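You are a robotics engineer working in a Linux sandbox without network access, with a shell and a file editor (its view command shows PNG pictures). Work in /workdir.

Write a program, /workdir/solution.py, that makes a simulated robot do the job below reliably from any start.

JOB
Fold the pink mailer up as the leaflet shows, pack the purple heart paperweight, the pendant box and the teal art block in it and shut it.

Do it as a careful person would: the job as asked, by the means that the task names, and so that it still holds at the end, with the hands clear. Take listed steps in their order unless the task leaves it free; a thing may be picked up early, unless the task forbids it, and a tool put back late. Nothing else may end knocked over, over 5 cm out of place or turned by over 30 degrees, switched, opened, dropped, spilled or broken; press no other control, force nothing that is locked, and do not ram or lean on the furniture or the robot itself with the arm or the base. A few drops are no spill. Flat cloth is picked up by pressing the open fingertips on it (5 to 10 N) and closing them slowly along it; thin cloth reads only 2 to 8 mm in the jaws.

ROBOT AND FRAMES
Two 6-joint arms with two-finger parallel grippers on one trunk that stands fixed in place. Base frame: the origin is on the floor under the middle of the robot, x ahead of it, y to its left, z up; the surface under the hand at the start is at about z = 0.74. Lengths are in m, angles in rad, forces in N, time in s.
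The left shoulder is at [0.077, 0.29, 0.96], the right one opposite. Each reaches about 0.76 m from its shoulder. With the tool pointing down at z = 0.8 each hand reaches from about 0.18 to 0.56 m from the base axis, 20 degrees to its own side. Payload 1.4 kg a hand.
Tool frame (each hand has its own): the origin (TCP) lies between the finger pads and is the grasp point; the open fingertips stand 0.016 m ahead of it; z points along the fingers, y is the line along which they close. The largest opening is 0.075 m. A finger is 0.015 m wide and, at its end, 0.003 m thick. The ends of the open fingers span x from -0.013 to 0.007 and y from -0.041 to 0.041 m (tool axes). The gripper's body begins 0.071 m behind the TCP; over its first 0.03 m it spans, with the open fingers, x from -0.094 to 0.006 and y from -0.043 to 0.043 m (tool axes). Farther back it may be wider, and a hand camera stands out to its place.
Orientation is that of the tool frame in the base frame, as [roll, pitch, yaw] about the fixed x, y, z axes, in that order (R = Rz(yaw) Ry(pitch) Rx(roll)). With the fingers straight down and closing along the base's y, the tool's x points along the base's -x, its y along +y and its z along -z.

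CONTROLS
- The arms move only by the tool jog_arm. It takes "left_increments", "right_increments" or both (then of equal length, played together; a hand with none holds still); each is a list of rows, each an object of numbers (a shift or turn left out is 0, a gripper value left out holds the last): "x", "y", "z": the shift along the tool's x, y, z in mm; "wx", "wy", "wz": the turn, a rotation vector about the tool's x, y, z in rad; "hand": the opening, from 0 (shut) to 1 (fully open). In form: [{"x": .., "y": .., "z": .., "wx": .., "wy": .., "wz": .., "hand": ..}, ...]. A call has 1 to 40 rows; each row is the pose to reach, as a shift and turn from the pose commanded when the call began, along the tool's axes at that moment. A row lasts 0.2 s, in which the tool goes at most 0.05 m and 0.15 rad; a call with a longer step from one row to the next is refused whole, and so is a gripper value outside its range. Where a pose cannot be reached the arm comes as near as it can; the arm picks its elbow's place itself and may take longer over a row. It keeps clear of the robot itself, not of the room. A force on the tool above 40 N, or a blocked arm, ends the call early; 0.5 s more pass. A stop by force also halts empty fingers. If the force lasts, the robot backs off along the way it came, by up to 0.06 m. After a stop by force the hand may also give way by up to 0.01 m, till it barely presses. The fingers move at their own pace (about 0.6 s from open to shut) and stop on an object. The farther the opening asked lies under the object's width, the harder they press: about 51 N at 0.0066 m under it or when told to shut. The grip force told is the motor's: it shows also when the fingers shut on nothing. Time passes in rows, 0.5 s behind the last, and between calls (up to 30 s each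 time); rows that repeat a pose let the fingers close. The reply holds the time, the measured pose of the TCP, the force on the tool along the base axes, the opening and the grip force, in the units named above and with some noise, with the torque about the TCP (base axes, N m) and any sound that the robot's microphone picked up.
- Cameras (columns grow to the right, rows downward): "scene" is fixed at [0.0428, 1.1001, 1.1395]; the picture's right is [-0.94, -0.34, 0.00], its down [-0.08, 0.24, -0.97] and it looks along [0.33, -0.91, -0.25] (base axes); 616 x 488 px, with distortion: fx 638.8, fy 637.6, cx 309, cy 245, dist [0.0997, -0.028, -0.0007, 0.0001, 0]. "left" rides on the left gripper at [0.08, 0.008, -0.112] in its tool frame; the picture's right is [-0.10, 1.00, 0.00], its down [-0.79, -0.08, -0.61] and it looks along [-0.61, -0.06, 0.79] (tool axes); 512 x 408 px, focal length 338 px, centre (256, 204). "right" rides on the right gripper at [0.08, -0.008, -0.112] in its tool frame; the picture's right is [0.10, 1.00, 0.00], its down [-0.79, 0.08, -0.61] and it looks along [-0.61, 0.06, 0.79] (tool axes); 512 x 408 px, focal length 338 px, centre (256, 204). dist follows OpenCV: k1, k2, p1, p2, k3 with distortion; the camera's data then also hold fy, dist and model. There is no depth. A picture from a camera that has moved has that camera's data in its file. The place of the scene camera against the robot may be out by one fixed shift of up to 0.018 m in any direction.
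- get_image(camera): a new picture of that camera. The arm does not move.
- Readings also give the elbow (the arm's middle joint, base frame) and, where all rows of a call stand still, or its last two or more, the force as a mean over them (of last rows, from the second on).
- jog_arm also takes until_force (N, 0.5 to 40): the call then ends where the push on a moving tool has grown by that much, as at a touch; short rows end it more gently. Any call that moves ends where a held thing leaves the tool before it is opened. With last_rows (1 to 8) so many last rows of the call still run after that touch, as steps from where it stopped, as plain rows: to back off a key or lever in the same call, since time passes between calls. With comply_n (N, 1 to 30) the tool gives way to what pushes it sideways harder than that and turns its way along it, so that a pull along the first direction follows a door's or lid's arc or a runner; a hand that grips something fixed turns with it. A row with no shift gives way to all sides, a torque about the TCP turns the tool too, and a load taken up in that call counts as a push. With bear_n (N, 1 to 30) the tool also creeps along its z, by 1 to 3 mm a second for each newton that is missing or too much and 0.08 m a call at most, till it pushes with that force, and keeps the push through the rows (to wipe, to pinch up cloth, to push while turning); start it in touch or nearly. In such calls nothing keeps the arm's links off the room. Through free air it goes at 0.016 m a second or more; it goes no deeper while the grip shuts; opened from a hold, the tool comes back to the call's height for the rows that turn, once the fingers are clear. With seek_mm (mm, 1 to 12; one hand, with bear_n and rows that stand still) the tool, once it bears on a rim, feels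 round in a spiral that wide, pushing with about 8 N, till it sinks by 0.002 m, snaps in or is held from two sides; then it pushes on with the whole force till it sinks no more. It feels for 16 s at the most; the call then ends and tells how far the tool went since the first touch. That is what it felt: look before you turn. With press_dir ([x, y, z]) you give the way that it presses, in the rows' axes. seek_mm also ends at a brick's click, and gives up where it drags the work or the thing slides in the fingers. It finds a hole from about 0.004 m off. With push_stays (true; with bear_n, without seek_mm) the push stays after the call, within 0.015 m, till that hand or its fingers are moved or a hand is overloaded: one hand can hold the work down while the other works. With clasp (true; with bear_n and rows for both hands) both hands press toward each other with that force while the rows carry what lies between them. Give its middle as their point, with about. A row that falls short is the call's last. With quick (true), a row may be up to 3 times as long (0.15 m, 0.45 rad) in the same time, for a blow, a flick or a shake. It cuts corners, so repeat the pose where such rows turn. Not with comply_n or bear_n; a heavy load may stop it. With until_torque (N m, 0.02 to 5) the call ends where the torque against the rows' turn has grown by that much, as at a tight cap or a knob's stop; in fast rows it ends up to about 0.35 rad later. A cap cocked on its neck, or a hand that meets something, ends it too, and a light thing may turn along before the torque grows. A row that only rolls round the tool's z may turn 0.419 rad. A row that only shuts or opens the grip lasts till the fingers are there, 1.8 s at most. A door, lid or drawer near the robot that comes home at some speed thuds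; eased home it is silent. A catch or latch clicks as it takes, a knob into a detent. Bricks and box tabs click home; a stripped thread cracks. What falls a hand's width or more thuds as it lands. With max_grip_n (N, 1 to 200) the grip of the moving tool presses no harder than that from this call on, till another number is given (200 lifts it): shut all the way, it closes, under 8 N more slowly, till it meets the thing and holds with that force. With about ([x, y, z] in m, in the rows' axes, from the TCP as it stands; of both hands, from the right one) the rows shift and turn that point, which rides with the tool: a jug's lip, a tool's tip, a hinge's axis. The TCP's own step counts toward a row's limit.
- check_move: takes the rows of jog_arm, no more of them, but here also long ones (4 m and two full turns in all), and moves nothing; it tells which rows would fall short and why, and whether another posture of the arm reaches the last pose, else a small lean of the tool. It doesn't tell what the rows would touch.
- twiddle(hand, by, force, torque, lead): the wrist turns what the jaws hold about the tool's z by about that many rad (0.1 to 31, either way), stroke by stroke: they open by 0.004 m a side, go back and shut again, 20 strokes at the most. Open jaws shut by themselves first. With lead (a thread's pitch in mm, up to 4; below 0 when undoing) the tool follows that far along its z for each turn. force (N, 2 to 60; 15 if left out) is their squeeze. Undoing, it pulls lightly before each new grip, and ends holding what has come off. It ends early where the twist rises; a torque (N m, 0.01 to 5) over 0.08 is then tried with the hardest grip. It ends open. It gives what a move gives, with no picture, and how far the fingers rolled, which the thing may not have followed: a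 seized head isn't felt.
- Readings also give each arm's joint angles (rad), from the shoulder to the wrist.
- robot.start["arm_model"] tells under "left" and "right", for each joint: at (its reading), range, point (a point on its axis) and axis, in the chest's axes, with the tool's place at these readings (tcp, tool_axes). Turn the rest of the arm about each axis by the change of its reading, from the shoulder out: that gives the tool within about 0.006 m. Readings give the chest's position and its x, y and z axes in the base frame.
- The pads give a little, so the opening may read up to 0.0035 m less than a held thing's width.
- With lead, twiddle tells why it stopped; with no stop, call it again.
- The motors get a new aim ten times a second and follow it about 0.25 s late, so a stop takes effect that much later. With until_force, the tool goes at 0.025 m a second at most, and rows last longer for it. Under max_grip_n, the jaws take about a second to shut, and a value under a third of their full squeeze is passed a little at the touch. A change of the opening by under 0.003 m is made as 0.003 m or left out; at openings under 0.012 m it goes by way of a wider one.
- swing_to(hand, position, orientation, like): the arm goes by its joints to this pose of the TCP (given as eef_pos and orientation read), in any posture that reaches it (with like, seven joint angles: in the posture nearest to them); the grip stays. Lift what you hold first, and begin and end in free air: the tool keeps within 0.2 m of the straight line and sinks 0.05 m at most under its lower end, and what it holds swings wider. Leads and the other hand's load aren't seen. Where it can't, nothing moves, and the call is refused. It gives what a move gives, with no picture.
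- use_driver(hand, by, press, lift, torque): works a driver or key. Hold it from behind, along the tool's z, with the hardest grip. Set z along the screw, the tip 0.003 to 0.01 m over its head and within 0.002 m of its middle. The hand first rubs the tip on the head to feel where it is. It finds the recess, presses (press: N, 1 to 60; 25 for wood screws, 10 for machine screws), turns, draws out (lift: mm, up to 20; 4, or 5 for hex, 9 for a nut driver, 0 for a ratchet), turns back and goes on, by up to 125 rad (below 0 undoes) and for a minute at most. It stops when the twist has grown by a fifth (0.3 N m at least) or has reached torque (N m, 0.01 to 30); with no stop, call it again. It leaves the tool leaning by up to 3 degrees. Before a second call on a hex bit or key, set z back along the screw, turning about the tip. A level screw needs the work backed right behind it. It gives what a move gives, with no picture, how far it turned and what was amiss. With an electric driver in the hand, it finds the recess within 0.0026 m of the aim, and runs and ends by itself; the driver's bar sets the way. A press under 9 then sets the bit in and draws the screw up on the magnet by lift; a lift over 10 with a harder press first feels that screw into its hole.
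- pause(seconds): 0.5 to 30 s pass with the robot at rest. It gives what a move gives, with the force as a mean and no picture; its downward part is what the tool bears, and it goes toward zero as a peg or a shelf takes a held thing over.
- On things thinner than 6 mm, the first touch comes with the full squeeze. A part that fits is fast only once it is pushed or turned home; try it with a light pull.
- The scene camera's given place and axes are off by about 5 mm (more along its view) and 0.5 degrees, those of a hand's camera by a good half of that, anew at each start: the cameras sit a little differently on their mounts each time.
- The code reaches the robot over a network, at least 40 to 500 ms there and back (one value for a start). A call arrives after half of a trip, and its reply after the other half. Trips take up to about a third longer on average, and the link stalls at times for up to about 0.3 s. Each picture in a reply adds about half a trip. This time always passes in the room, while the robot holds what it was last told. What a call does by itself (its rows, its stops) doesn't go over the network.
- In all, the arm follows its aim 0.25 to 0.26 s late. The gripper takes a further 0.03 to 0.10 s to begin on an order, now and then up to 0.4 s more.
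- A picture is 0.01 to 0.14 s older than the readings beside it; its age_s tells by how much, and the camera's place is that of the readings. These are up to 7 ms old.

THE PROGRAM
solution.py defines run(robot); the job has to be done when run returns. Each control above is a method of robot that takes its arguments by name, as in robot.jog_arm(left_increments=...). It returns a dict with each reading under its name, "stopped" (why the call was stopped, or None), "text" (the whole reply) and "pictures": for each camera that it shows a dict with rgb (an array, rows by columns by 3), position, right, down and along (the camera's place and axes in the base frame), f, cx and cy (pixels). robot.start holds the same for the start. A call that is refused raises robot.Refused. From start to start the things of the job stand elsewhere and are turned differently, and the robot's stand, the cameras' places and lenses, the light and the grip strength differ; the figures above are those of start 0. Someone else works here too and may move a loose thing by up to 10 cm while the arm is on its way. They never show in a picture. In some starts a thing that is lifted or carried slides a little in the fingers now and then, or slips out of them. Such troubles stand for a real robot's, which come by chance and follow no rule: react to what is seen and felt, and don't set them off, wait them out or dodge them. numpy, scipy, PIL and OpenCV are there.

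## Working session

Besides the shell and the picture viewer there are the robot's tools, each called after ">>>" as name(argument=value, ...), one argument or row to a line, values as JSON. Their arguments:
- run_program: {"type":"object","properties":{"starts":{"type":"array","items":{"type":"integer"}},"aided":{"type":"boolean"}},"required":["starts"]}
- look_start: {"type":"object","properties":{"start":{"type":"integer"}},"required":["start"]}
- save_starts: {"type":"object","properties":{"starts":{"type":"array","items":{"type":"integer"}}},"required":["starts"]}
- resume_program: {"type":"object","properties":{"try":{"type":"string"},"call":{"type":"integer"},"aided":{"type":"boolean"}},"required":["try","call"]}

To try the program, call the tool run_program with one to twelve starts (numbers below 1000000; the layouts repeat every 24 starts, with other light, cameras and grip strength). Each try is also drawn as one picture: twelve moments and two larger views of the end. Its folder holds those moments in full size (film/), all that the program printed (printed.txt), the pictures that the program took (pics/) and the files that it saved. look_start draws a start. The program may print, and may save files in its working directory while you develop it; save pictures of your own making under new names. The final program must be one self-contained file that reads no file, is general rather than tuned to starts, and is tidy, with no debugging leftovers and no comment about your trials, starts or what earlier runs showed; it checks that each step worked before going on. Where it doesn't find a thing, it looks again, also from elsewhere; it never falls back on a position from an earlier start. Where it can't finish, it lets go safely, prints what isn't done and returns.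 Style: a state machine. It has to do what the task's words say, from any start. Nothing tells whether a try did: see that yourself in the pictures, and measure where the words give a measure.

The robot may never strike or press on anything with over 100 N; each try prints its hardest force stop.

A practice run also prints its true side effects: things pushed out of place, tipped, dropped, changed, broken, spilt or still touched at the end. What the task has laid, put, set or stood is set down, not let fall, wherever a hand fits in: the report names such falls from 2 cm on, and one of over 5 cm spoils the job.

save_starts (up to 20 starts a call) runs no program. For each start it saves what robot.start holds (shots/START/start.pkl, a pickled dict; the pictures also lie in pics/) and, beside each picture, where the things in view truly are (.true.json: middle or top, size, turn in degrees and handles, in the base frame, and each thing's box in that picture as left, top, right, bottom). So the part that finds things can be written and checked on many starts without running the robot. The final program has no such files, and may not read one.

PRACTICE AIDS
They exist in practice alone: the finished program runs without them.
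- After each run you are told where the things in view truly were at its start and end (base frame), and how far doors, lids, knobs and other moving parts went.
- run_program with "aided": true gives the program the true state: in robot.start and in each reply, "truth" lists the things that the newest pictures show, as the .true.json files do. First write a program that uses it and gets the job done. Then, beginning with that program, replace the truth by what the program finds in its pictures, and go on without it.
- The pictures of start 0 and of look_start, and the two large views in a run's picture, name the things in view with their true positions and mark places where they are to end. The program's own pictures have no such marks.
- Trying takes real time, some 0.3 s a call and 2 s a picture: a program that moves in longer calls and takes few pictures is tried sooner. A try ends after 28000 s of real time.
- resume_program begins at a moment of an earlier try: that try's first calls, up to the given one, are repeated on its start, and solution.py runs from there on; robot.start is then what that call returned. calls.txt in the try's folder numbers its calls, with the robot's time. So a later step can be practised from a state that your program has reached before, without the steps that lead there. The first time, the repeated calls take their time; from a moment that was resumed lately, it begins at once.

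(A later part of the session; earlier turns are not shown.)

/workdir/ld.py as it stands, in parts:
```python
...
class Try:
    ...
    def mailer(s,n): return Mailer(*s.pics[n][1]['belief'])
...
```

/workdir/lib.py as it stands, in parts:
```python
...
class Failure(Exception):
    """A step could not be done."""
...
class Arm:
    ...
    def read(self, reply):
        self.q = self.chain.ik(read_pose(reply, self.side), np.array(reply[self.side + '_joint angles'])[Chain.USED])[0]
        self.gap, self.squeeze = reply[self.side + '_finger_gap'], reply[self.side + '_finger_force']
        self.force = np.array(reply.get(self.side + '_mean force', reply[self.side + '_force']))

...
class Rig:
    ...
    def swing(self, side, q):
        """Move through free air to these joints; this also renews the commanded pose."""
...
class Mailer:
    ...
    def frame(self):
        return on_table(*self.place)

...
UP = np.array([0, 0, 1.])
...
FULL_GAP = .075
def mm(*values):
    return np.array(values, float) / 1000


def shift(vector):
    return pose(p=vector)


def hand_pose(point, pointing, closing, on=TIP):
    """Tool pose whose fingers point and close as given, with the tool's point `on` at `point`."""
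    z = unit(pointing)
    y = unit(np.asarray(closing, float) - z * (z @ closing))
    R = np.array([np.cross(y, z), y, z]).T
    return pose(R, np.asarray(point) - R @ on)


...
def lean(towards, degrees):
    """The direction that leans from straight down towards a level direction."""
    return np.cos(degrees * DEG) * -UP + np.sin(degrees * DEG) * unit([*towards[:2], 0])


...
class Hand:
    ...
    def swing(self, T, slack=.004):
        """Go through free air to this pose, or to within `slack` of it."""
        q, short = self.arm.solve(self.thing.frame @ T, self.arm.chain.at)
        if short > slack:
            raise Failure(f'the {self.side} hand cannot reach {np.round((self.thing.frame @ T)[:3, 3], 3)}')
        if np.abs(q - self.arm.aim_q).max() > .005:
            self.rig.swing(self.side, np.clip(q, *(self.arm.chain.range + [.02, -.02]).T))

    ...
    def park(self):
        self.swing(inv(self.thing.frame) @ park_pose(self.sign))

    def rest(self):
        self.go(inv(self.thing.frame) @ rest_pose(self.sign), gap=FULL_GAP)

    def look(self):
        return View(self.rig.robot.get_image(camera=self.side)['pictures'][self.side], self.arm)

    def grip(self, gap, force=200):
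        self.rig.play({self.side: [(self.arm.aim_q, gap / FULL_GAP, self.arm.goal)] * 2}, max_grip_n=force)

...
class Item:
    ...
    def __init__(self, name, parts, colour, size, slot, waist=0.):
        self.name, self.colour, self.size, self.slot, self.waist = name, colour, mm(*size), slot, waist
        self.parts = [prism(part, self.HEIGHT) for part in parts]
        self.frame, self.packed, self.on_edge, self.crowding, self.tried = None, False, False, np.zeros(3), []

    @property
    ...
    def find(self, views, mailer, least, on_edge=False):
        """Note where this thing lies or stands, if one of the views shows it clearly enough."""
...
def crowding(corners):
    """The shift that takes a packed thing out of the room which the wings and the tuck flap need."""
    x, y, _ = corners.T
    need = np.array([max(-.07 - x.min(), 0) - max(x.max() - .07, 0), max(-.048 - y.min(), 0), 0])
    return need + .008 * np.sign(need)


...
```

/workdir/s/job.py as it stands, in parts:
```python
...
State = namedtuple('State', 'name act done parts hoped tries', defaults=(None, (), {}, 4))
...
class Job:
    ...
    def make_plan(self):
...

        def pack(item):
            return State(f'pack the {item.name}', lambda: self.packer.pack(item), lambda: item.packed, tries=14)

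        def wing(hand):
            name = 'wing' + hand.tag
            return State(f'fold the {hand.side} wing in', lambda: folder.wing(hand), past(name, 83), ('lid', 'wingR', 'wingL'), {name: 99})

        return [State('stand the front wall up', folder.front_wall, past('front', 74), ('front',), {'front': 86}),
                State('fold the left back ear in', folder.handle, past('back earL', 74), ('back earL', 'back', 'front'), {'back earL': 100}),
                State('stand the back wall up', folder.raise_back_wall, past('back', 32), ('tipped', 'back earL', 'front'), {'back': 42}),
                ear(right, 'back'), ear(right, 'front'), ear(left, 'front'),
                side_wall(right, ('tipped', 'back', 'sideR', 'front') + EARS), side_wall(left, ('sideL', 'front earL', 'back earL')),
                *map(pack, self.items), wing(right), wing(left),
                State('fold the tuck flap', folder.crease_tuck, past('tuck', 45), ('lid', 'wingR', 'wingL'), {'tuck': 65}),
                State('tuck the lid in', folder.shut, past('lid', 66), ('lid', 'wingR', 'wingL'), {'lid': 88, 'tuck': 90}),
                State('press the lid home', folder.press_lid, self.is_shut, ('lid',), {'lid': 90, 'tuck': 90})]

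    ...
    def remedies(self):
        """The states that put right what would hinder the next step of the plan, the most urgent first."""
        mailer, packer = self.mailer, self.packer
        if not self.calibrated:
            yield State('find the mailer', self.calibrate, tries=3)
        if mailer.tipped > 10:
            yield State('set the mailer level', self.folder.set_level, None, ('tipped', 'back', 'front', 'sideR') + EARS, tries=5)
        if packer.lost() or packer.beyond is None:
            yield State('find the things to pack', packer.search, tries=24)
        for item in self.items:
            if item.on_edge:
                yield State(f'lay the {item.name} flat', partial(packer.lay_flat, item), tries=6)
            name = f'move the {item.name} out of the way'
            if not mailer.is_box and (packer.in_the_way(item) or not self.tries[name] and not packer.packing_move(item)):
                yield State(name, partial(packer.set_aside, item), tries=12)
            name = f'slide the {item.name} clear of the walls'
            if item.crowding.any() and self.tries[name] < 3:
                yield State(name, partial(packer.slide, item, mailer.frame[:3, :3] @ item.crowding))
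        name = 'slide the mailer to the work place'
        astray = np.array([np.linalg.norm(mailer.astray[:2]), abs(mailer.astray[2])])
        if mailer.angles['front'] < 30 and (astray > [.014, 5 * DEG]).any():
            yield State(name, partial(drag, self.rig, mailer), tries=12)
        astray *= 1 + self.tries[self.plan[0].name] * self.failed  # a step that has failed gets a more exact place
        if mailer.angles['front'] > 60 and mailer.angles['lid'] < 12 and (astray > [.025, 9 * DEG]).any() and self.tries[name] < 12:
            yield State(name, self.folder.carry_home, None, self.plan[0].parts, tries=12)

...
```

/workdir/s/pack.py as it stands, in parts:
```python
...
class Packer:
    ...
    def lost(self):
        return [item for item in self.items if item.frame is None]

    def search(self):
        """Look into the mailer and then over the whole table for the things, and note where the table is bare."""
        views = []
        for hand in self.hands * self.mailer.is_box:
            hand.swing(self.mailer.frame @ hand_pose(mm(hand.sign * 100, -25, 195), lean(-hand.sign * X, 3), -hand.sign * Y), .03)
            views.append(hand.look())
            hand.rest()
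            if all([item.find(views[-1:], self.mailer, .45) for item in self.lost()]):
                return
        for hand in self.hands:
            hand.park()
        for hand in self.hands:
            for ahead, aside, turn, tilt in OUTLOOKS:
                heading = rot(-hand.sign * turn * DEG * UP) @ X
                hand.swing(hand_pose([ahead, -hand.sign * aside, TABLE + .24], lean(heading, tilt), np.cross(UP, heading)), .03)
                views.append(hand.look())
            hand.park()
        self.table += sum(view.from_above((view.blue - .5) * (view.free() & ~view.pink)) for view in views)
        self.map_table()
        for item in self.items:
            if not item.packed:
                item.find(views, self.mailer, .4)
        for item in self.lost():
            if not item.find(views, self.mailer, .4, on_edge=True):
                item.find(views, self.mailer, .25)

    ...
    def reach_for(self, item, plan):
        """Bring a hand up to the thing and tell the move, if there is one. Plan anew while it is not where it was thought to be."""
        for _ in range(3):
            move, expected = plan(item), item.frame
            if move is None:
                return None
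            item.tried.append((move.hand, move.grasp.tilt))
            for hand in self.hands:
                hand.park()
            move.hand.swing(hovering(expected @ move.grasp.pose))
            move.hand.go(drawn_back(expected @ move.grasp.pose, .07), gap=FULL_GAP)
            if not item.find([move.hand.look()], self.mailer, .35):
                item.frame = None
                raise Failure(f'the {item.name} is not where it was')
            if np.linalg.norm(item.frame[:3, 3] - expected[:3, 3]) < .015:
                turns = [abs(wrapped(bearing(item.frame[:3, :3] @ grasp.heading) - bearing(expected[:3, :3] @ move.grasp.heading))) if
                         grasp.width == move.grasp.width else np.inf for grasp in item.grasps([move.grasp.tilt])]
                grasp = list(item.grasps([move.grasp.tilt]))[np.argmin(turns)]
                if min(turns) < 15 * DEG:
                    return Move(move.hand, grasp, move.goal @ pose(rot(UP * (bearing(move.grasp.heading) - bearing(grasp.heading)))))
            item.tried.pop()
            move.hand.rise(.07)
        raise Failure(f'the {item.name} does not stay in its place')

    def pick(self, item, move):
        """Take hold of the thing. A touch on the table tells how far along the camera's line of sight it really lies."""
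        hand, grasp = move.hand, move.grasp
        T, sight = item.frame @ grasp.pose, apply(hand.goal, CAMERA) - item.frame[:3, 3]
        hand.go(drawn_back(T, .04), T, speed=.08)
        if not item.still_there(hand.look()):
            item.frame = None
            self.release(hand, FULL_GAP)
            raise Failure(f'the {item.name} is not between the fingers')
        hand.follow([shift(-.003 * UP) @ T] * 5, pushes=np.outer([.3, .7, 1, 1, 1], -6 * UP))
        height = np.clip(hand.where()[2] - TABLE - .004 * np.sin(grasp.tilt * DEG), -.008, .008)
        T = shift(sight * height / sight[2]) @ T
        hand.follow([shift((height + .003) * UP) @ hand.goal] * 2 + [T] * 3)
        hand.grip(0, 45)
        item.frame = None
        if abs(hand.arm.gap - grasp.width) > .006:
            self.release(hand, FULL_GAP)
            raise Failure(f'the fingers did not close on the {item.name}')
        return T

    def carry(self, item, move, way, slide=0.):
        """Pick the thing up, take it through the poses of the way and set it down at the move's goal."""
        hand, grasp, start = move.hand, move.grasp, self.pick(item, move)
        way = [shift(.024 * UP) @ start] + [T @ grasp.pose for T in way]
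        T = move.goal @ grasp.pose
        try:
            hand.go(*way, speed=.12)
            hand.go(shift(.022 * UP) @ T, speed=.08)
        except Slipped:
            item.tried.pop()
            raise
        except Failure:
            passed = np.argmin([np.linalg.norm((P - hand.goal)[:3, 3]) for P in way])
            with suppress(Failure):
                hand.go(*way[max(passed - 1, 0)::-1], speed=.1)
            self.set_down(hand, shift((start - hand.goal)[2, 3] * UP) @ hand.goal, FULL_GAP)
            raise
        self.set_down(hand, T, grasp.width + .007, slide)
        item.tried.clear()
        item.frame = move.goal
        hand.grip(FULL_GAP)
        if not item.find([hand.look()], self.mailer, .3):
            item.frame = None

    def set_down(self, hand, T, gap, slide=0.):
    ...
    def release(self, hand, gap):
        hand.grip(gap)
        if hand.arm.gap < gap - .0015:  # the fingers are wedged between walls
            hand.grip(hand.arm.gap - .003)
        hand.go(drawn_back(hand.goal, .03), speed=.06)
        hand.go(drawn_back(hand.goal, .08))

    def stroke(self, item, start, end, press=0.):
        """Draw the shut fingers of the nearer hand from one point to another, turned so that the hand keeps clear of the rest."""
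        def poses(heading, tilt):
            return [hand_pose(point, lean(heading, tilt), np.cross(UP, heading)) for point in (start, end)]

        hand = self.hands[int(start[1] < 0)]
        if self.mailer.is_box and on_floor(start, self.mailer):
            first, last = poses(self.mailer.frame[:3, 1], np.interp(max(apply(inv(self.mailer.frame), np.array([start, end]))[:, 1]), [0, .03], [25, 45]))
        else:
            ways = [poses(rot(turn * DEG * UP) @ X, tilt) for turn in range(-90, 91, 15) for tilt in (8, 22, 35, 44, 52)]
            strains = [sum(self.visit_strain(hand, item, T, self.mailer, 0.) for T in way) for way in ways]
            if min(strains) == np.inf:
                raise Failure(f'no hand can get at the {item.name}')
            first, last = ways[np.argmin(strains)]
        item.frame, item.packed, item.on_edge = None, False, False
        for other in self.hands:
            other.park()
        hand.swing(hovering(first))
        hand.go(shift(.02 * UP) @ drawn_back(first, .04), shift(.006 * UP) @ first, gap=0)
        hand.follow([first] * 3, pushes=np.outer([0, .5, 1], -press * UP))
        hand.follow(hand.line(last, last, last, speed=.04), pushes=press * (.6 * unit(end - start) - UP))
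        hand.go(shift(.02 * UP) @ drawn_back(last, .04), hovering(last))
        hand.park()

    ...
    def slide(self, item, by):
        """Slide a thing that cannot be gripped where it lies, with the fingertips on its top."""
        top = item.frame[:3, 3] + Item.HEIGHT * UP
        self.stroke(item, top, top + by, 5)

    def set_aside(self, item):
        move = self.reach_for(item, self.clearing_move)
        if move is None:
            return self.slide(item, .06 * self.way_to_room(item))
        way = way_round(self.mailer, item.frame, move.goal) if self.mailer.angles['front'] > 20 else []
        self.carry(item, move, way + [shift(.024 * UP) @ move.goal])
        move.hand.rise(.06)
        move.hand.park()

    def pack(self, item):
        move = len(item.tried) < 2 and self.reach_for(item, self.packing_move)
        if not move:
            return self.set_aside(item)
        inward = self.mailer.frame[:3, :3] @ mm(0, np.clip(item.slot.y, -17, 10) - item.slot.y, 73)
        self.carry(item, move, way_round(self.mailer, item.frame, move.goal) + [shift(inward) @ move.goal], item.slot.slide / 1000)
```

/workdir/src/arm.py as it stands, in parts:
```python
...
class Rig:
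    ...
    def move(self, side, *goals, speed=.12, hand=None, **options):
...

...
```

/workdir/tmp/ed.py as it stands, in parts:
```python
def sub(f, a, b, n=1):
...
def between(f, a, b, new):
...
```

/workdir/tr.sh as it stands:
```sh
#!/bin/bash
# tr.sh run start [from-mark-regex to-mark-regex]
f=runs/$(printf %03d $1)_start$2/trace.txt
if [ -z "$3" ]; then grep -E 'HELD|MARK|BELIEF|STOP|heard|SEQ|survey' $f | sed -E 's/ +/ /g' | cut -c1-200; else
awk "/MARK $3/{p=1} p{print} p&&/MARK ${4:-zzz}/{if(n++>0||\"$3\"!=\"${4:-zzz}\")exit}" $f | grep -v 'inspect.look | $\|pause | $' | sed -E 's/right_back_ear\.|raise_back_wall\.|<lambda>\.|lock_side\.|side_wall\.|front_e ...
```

```bash
cd /workdir && cp -r s s_bak090 && ./py - <<'E'
from tmp.ed import *
between('pack','    def search(self):','        for hand in self.hands:\n            hand.park()\n        for hand in self.hands:\n            for ahead','''    def look_inside(self):
        """Look into the mailer from both sides. Only what is seen there counts as packed."""
        views = []
        for hand in self.hands:
            hand.swing(self.mailer.frame @ hand_pose(mm(hand.sign * 100, -25, 195), lean(-hand.sign * X, 3), -hand.sign * Y), .03)
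            views.append(hand.look())
            hand.rest()
        for item in self.items:
            if (item.packed or item.frame is None) and not item.find(views, self.mailer, .35):
                item.lose()
        return views

    def search(self):
        """Look into the mailer and then over the whole table for the things, and note where the table is bare."""
        views = self.look_inside() if self.mailer.is_box else []
        if views and not self.lost():
            return
''')
sub('pack',"""                item.frame = None
                raise Failure(f'the {item.name} is not where it was')""","""                item.lose()
                raise Failure(f'the {item.name} is not where it was')""")
sub('pack',"""            item.frame = None
            self.release(hand, FULL_GAP)""","""            item.lose()
            self.release(hand, FULL_GAP)""")
sub('pack',"""        hand.grip(0, 45)
        item.frame = None
""","""        hand.grip(0, 45)
        item.lose()
""")
sub('pack',"""        item.tried.clear()
        item.frame = move.goal
        hand.grip(FULL_GAP)
        if not item.find([hand.look()], self.mailer, .3):
            item.frame = None
""","""        item.tried.clear()
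        hand.grip(FULL_GAP)
""")
sub('pack',"item.frame, item.packed, item.on_edge = None, False, False\n","item.lose()\n")
sub('pack',"""        self.carry(item, move, way + [shift(.024 * UP) @ move.goal])
""","""        self.carry(item, move, way + [shift(.024 * UP) @ move.goal])
        item.frame = move.goal
        if not item.find([move.hand.look()], self.mailer, .3):
            item.lose()
""")
s=open('s/pack.py').read()
s+='''
    def unsettled(self):
        """The things that do not yet lie in the mailer, clear of its walls."""
        return [item for item in self.items if not item.packed or item.crowding.any() and item.nudges < 3]

    def pack_next(self):
        item = self.unsettled()[0]
        if not item.packed:
            return self.pack(item)
        item.nudges += 1
        self.slide(item, self.mailer.frame[:3, :3] @ item.crowding)
'''
open('s/pack.py','w').write(s)
sub('items',"""        self.frame, self.packed, self.on_edge, self.crowding, self.tried = None, False, False, np.zeros(3), []
""","""        self.frame, self.packed, self.on_edge, self.crowding = None, False, False, np.zeros(3)
        self.tried, self.nudges = [], 0

    def lose(self):
        """Forget where it is, so that it is looked for."""
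        self.frame, self.packed, self.on_edge = None, False, False
""")
between('job',"        def pack(item):","        def wing(hand):","")
sub('job',"*map(pack, self.items), wing(right), wing(left),","State('pack the three things', self.packer.pack_next, lambda: not self.packer.unsettled(), tries=30),\n                wing(right), wing(left),")
between('job',"            name = f'slide the {item.name} clear of the walls'","        name = 'slide the mailer to the work place'","")
sub('job',"astray *= 1 + self.tries[self.plan[0].name] * self.failed","astray *= 1 + min(self.tries[self.plan[0].name], 3) * self.failed")
E
sed -n '/def look_inside/,/def map_table/p' s/pack.py; sed -n '/def remedies/,/def next_state/p' s/job.py; cat tmp/ed.py
```

```text
    def remedies(self):
        """The states that put right what would hinder the next step of the plan, the most urgent first."""
        mailer, packer = self.mailer, self.packer
        if not self.calibrated:
            yield State('find the mailer', self.calibrate, tries=3)
        if mailer.tipped > 10:
            yield State('set the mailer level', self.folder.set_level, None, ('tipped', 'back', 'front', 'sideR') + EARS, tries=5)
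        if packer.lost() or packer.beyond is None:
            yield State('find the things to pack', packer.search, tries=24)
        for item in self.items:
            if item.on_edge:
                yield State(f'lay the {item.name} flat', partial(packer.lay_flat, item), tries=6)
            name = f'move the {item.name} out of the way'
            if not mailer.is_box and (packer.in_the_way(item) or not self.tries[name] and not packer.packing_move(item)):
                yield State(name, partial(packer.set_aside, item), tries=12)
            name = f'slide the {item.name} clear of the walls'
            if item.crowding.any() and self.tries[name] < 3:
                yield State(name, partial(packer.slide, item, mailer.frame[:3, :3] @ item.crowding))
        name = 'slide the mailer to the work place'
        astray = np.array([np.linalg.norm(mailer.astray[:2]), abs(mailer.astray[2])])
        if mailer.angles['front'] < 30 and (astray > [.014, 5 * DEG]).any():
            yield State(name, partial(drag, self.rig, mailer), tries=12)
        astray *= 1 + self.tries[self.plan[0].name] * self.failed  # a step that has failed gets a more exact place
        if mailer.angles['front'] > 60 and mailer.angles['lid'] < 12 and (astray > [.025, 9 * DEG]).any() and self.tries[name] < 12:
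            yield State(name, self.folder.carry_home, None, self.plan[0].parts, tries=12)

    def next_state(self):
def sub(f, a, b, n=1):
    p=f'/workdir/s/{f}.py' if '/' not in f else '/workdir/'+f; s=open(p).read(); assert s.count(a)>=1, (f,a); assert n==0 or s.count(a)==n, (f,a,s.count(a)); open(p,'w').write(s.replace(a,b))
def between(f, a, b, new):
    p=f'/workdir/s/{f}.py'; s=open(p).read(); i=s.index(a); j=s.index(b,i) if b else len(s); open(p,'w').write(s[:i]+new+s[j:])  File "<stdin>", line 61
    ""","""        self.frame, self.packed, self.on_edge, self.crowding = None, False, False, np.zeros(3)
        ^^^^^^^^^^^^^^^^^^^^^^^^^^^^^^^^^^^^^^^^^^^^^^^^^^^^^^^^^^^^^^^^^^^^^^^^^^^^^^^^^^^^^^^^^^^^^^^^^
SyntaxError: invalid syntax. Perhaps you forgot a comma?
```

```bash
cd /workdir && ./py - <<'E'
from tmp.ed import *
between('pack','    def search(self):','        for hand in self.hands:\n            hand.park()\n        for hand in self.hands:\n            for ahead','''    def look_inside(self):
        """Look into the mailer from both sides. Only what is seen there counts as packed."""
        views = []
        for hand in self.hands:
            hand.swing(self.mailer.frame @ hand_pose(mm(hand.sign * 100, -25, 195), lean(-hand.sign * X, 3), -hand.sign * Y), .03)
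            views.append(hand.look())
            hand.rest()
        for item in self.items:
            if (item.packed or item.frame is None) and not item.find(views, self.mailer, .35):
                item.lose()
        return views

    def search(self):
        """Look into the mailer and then over the whole table for the things, and note where the table is bare."""
        views = self.look_inside() if self.mailer.is_box else []
        if views and not self.lost():
            return
''')
sub('pack',"""                item.frame = None
                raise Failure(f'the {item.name} is not where it was')""","""                item.lose()
                raise Failure(f'the {item.name} is not where it was')""")
sub('pack',"""            item.frame = None
            self.release(hand, FULL_GAP)""","""            item.lose()
            self.release(hand, FULL_GAP)""")
sub('pack',"""        hand.grip(0, 45)
        item.frame = None
""","""        hand.grip(0, 45)
        item.lose()
""")
sub('pack',"""        item.tried.clear()
        item.frame = move.goal
        hand.grip(FULL_GAP)
        if not item.find([hand.look()], self.mailer, .3):
            item.frame = None
""","""        item.tried.clear()
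        hand.grip(FULL_GAP)
""")
sub('pack',"item.frame, item.packed, item.on_edge = None, False, False\n","item.lose()\n")
sub('pack',"""        self.carry(item, move, way + [shift(.024 * UP) @ move.goal])
""","""        self.carry(item, move, way + [shift(.024 * UP) @ move.goal])
        item.frame = move.goal
        if not item.find([move.hand.look()], self.mailer, .3):
            item.lose()
""")
s=open('s/pack.py').read()
s+='''
    def unsettled(self):
        """The things that do not yet lie in the mailer, clear of its walls."""
        return [item for item in self.items if not item.packed or item.crowding.any() and item.nudges < 3]

    def pack_next(self):
        item = self.unsettled()[0]
        if not item.packed:
            return self.pack(item)
        item.nudges += 1
        self.slide(item, self.mailer.frame[:3, :3] @ item.crowding)
'''
open('s/pack.py','w').write(s)
sub('items',"""        self.frame, self.packed, self.on_edge, self.crowding, self.tried = None, False, False, np.zeros(3), []
""",'''        self.frame, self.packed, self.on_edge, self.crowding = None, False, False, np.zeros(3)
        self.tried, self.nudges = [], 0

    def lose(self):
        """Forget where it is, so that it is looked for."""
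        self.frame, self.packed, self.on_edge = None, False, False
''')
between('job',"        def pack(item):","        def wing(hand):","")
sub('job',"*map(pack, self.items), wing(right), wing(left),","State('pack the three things', self.packer.pack_next, lambda: not self.packer.unsettled(), tries=30),\n                wing(right), wing(left),")
between('job',"            name = f'slide the {item.name} clear of the walls'","        name = 'slide the mailer to the work place'","")
sub('job',"astray *= 1 + self.tries[self.plan[0].name] * self.failed","astray *= 1 + min(self.tries[self.plan[0].name], 3) * self.failed")
E
sed -n '/def look_inside/,/def map_table/p' s/pack.py; cat s/lid.py; W=200 ./tr.sh 90 23 tuck_lid1 end | cut -c1-200
```

```text
    def look_inside(self):
        """Look into the mailer from both sides. Only what is seen there counts as packed."""
        views = []
        for hand in self.hands:
            hand.swing(self.mailer.frame @ hand_pose(mm(hand.sign * 100, -25, 195), lean(-hand.sign * X, 3), -hand.sign * Y), .03)
            views.append(hand.look())
            hand.rest()
        for item in self.items:
            if (item.packed or item.frame is None) and not item.find(views, self.mailer, .35):
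                item.lose()
        return views

    def search(self):
        """Look into the mailer and then over the whole table for the things, and note where the table is bare."""
        views = self.look_inside() if self.mailer.is_box else []
        if views and not self.lost():
            return
        for hand in self.hands:
            hand.park()
        for hand in self.hands:
            for ahead, aside, turn, tilt in OUTLOOKS:
                heading = rot(-hand.sign * turn * DEG * UP) @ X
                hand.swing(hand_pose([ahead, -hand.sign * aside, TABLE + .24], lean(heading, tilt), np.cross(UP, heading)), .03)
                views.append(hand.look())
            hand.park()
        self.table += sum(view.from_above((view.blue - .5) * (view.free() & ~view.pink)) for view in views)
        self.map_table()
        for item in self.items:
            if not item.packed:
                item.find(views, self.mailer, .4)
        for item in self.lost():
            if not item.find(views, self.mailer, .4, on_edge=True):
                item.find(views, self.mailer, .25)

    def map_table(self):


class Closer(Folder):
    """The moves that shut the folded mailer. One hand bears on a side wall meanwhile."""
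    lid_is_home = False

    def wing(self, hand):
        """Turn a wing in with the wrist, then squeeze it against the lid so that its crease sets."""
        name, h = 'wing' + hand.tag, hand.sign

        def on_wing(angle):
            return self.mailer.panel(name, {name: angle}) @ hand_pose(mm(h * 103, 167.4, 1.5), [-h * np.sin(55 * DEG), -np.cos(55 * DEG), 0], h * UP)

        def astride(x, y):
            return self.mailer.panel('lid') @ hand_pose(mm(h * x, 155, 53 - y), [-h * np.sin(62 * DEG), -np.cos(62 * DEG), 0], h * UP)

        with self.borne_on(self.other(hand)):
            first = self.mailer.angles[name]
            if first < 45:
                hand.go(shift(mm(0, -40, 0)) @ drawn_back(on_wing(first), .075), gap=.037)
                hand.pinch(on_wing(first), .037, 30)
                hand.follow([on_wing(a) for a in np.r_[sweep(first, 108, 7), 108, sweep(108, 60, 8)]])
                hand.let_go(.022, .04)
            hand.go(shift(mm(0, 0, 10)) @ astride(135, 10), astride(115, 41), gap=.036)
            hand.go(astride(48, 41), speed=.06)
            hand.follow([astride(48, y) for y in (43, 45, 47, 47)], 0., max_grip_n=12)
            self.rig.pause(3)
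            hand.follow([astride(48, y) for y in (45, 43, 41, 41)], .036)
            hand.go(astride(130, 41), speed=.08)
            hand.go(astride(150, 0))

    def crease_tuck(self):
        """Take the tuck flap by its edge and turn it forward with the wrist, while the lid leans back."""
        def at(angles):
            return self.mailer.panel('tuck', dict(zip(('lid', 'tuck'), angles))) @ hand_pose(
                mm(-25, 238, 1.5), [np.cos(44 * DEG), -np.sin(44 * DEG), 0], -UP)

        first, most, last = (self.mailer.angles['lid'], self.mailer.angles['tuck']), (-38, 116), (4, 70)
        with self.borne_on(self.right):
            self.left.pinch(at(first), .04, 30, .05)
            self.left.follow([at(angles) for angles in np.linspace(first, most, 18)])
            self.rig.pause(10)
            self.left.follow([at(angles) for angles in np.linspace(most, last, 7)])
            self.left.let_go(.024, .05)
            self.left.rest()

    def shut(self):
        """Straddle the tuck flap's crease: one finger bends the flap in behind the front wall, the other presses the lid home."""
        def tips(lid, tuck):
            return [tip_on(name, self.mailer, 0, y, 0, {'lid': lid, 'tuck': tuck}) for name, y in (('lid', 182), ('tuck', 238))]

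        def at(point, finger, slope, gap):
            turn = rot(X * slope)
            return hand_pose(point, turn @ lean(X, 54), turn @ Y, TIP + [0, finger * gap / 2, 0])

        def leading(angles):
            on_lid, on_tuck = tips(*angles)
            span = on_lid - on_tuck
            slope, gap = max(np.arctan2(span[2], span[1]), -5 * DEG), np.linalg.norm(span)
            levers = [(tips(*(angles + step))[1] - on_tuck)[1:] / DEG for step in np.eye(2)]
            moments = np.clip((angles - first) / 35, 0, 1) * [.17, .13]
            return at(on_tuck, -1, slope, gap), gap, np.r_[0, np.linalg.solve(levers, moments)]

        hand = self.left
        first = lid, tuck = np.array([self.mailer.angles['lid'], self.mailer.angles['tuck']])
        stops = [first, (np.clip(lid + 4, 30, 48), tuck + 6), (47, max(tuck + 8, 88)), (50, 104), (52, 114), (61, 113), (68, 108)]
        poses, gaps, pushes = zip(*[leading(angles) for a, b in zip(stops, stops[1:]) for angles in np.linspace(a, b, 6, endpoint=False)])
        lids = np.r_[68, 68, 69, np.linspace(70, 91, 8)]
        opening = np.interp(lids, [68, 76], [gaps[-1] + .006, .068])
        with self.borne_on(self.right, 84, -12, .06, 65):
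            hand.go(shift(.012 * UP) @ drawn_back(poses[0], .055), shift(.012 * UP) @ poses[0], gap=gaps[0])
            with suppress(Slipped):  # the lid may lag behind the finger
                hand.follow(poses, gaps, pushes, max_grip_n=12)
            if np.linalg.norm(hand.where() - apply(poses[-1], TIP)) > .014:
                hand.follow(poses[::-2], gaps[::-2])
                raise Failure('the lid jams')
        hand.follow([at(tips(a, 90)[0], 1, np.interp(a, [68, 80], [30, 8]) * DEG, gap) for a, gap in zip(lids, opening)], opening, -4 * UP)
        hand.follow([hand.goal] * 3, pushes=-6 * UP)
        hand.go(drawn_back(hand.goal, .09))

    def press_lid(self):
        """Press on the front edge of the lid, and feel whether it goes down to the walls."""
        T = hand_pose(mm(0, -36, 62), lean(X, 15), Y)
        self.left.go(shift(.06 * UP) @ T, shift(.03 * UP) @ T, gap=0)
        self.left.follow(self.left.line(T, speed=.04), pushes=-2 * UP)
        self.left.bear(T, 12)
        self.lid_is_home = self.left.where()[2] < .067
        self.left.go(T, shift(.05 * UP) @ T)
MARK tuck_lid1 522
 523 1074 borne_on | |r [ 84 -14 85] d[ 0 -2 1] g60.1/0 F2
 524 1076 borne_on | |r [ 84 -13 64] d[ 0 -1 0] g60.1/0 F1
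 525 1077 borne_on.bear | |r [ 82 -15 65] d[-2 -3 1] g60.1/0 F14
 526 1079 borne_on.bear | |r [ 82 -15 64] d[-2 -3 0] g60.1/0 F19
 527 1082 shut | |l [ 0 56 189] d[ 0 -1 3] g50.2/0 F1
 528 1089 shut purp=(409, 25, 751, -49.0, 0) pend=(451, -29, 751, -2.0, 0) teal=(405, -29, 751, -4.0, 0) | wR=103 tL=93 lid=57 tuck=110 M=426,-4,-94,t0 STOP stopped in row 27 (left hand): the held thi
 529 1090 shut.renew.swing | wR=99 tuck=112 M=427,-4,-94,t0
 530 1092 shut.renew.swing | |l [ 1 -22 98] d[1 0 2] g31.7/3 F2
 531 1096 shut purp=(417, 23, 751, -49.0, 0) pend=(459, -31, 751, -3.0, 0) teal=(412, -30, 751, -4.0, 0) | lid=32 tuck=68 M=434,-6,-94,t0 |l [ -2 46 173] d[-2 0 2] g49.2/0 F2
 532 1097 withdraw.free | |l [ -2 46 172] d[-1 0 -1] g49.2/0 F1
 533 1099 withdraw.free | |r [ 83 -13 64] d[0 1 0] g60.1/0 F1
 534 1100 withdraw.free | |r [147 -14 90] d[ 1 0 -2] g60.1/0 F2
 535 1102 withdraw.rise | |r [148 -13 218] d[ 1 0 -4] g60.1/0 F1
 536 1104 withdraw.park.swing.swing | 
 537 1105 withdraw.rise | |l [ -2 46 218] d[-1 0 -2] g49.2/0 F1
 538 1107 withdraw.park.swing.swing | 
 539 1110 inspect.rest | |r [186 -71 215] d[ 2 -2 0] g74.9/0 F2
 540 1112 inspect.rest | |l [-146 -100 215] d[-1 -1 0] g74.9/0 F2
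 # BELIEF [438. 3. -94.] lid=34 tuck=59 topR=74 wingR=100 front earL=86 wingL=101 tip=0 [[414, 41, -2, 'P'], [456, -24, 86, 'P'], [407, -16, 88, 'P']] cpu 4
MARK tuck_lid2 542
 543 1121 borne_on | M=434,-5,-94,t0 |r [ 84 -14 85] d[ 0 -2 1] g60.1/0 F2
 544 1122 borne_on | |r [ 84 -13 64] d[ 0 -1 0] g60.1/0 F2
 545 1124 borne_on.bear | |r [ 82 -15 64] d[-2 -3 0] g60.1/0 F15
 546 1126 borne_on.bear | M=435,-5,-94,t0 |r [ 82 -16 65] d[-2 -4 1] g60.1/0 F18
 547 1130 shut | M=434,-5,-94,t0 |l [ 1 -9 153] d[1 0 2] g51.5/0 F1
 548 1139 shut | wR=111 lid=66 tuck=112 M=436,-6,-94,t0 |l [ 0 -25 83] d[0 4 4] g35.0/1 F4
 549 1141 borne_on purp=(428, 26, 751, -49.0, 0) pend=(470, -29, 751, -3.0, 0) teal=(423, -28, 751, -4.0, 0) | wR=99 lid=64 tuck=109 M=446,-4,-94,t0 |r [134 -32 132] d[ 0 0 -2] g60.1/0 F2
 550 1144 shut purp=(422, 29, 751, -49.0, 0) pend=(465, -27, 751, -3.0, 0) teal=(417, -26, 751, -4.0, 0) | lid=92 tuck=88 M=440,-2,-94,t0 |l [ 0 -52 56] d[0 3 1] g68.0/0 F4
 551 1146 shut | |l [ 1 -52 55] d[1 3 0] g68.0/0 F7
 552 1147 shut | iL=87 |l [-74 -61 105] d[-2 1 -2] g68.0/0 F1
 553 1150 inspect.rest | |r [181 -84 214] d[-1 0 -1] g74.9/0 F2
 554 1153 inspect.rest | |l [-147 -105 215] d[1 0 0] g74.9/0 F1
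 # BELIEF [444. 6. -94.] tuck=97 topR=74 wingR=101 front earL=86 wingL=102 tip=0 [[414, 41, -2, 'P'], [456, -24, 86, 'P'], [407, -16, 88, 'P']] cpu 3
MARK press_lid_home1 556
 557 1164 press_lid | |l [ -1 -35 94] d[-1 1 2] g0.0/0 F1
 558 1166 press_lid | |l [ -2 -37 62] d[-2 -1 0] g0.0/0 F1
 559 1167 press_lid.bear | |l [ -3 -38 58] d[-3 -2 -4] g0.0/0 F7
 560 1169 press_lid.bear | |l [ -4 -38 58] d[-4 -2 -4] g0.0/0 F14
 561 1170 press_lid | |l [ -1 -36 110] d[-1 0 -2] g0.0/0 F1
 562 1172 inspect.rest | |r [185 -88 215] d[-1 1 0] g74.9/0 F0
 563 1174 inspect.rest | |l [-143 -111 215] d[1 1 0] g74.6/0 F3
 # BELIEF [444. 6. -94.] topR=74 wingR=101 front earL=86 wingL=102 tip=0 [[414, 41, -2, 'P'], [456, -24, 86, 'P'], [407, -16, 88, 'P']] cpu 3
MARK end 565
```

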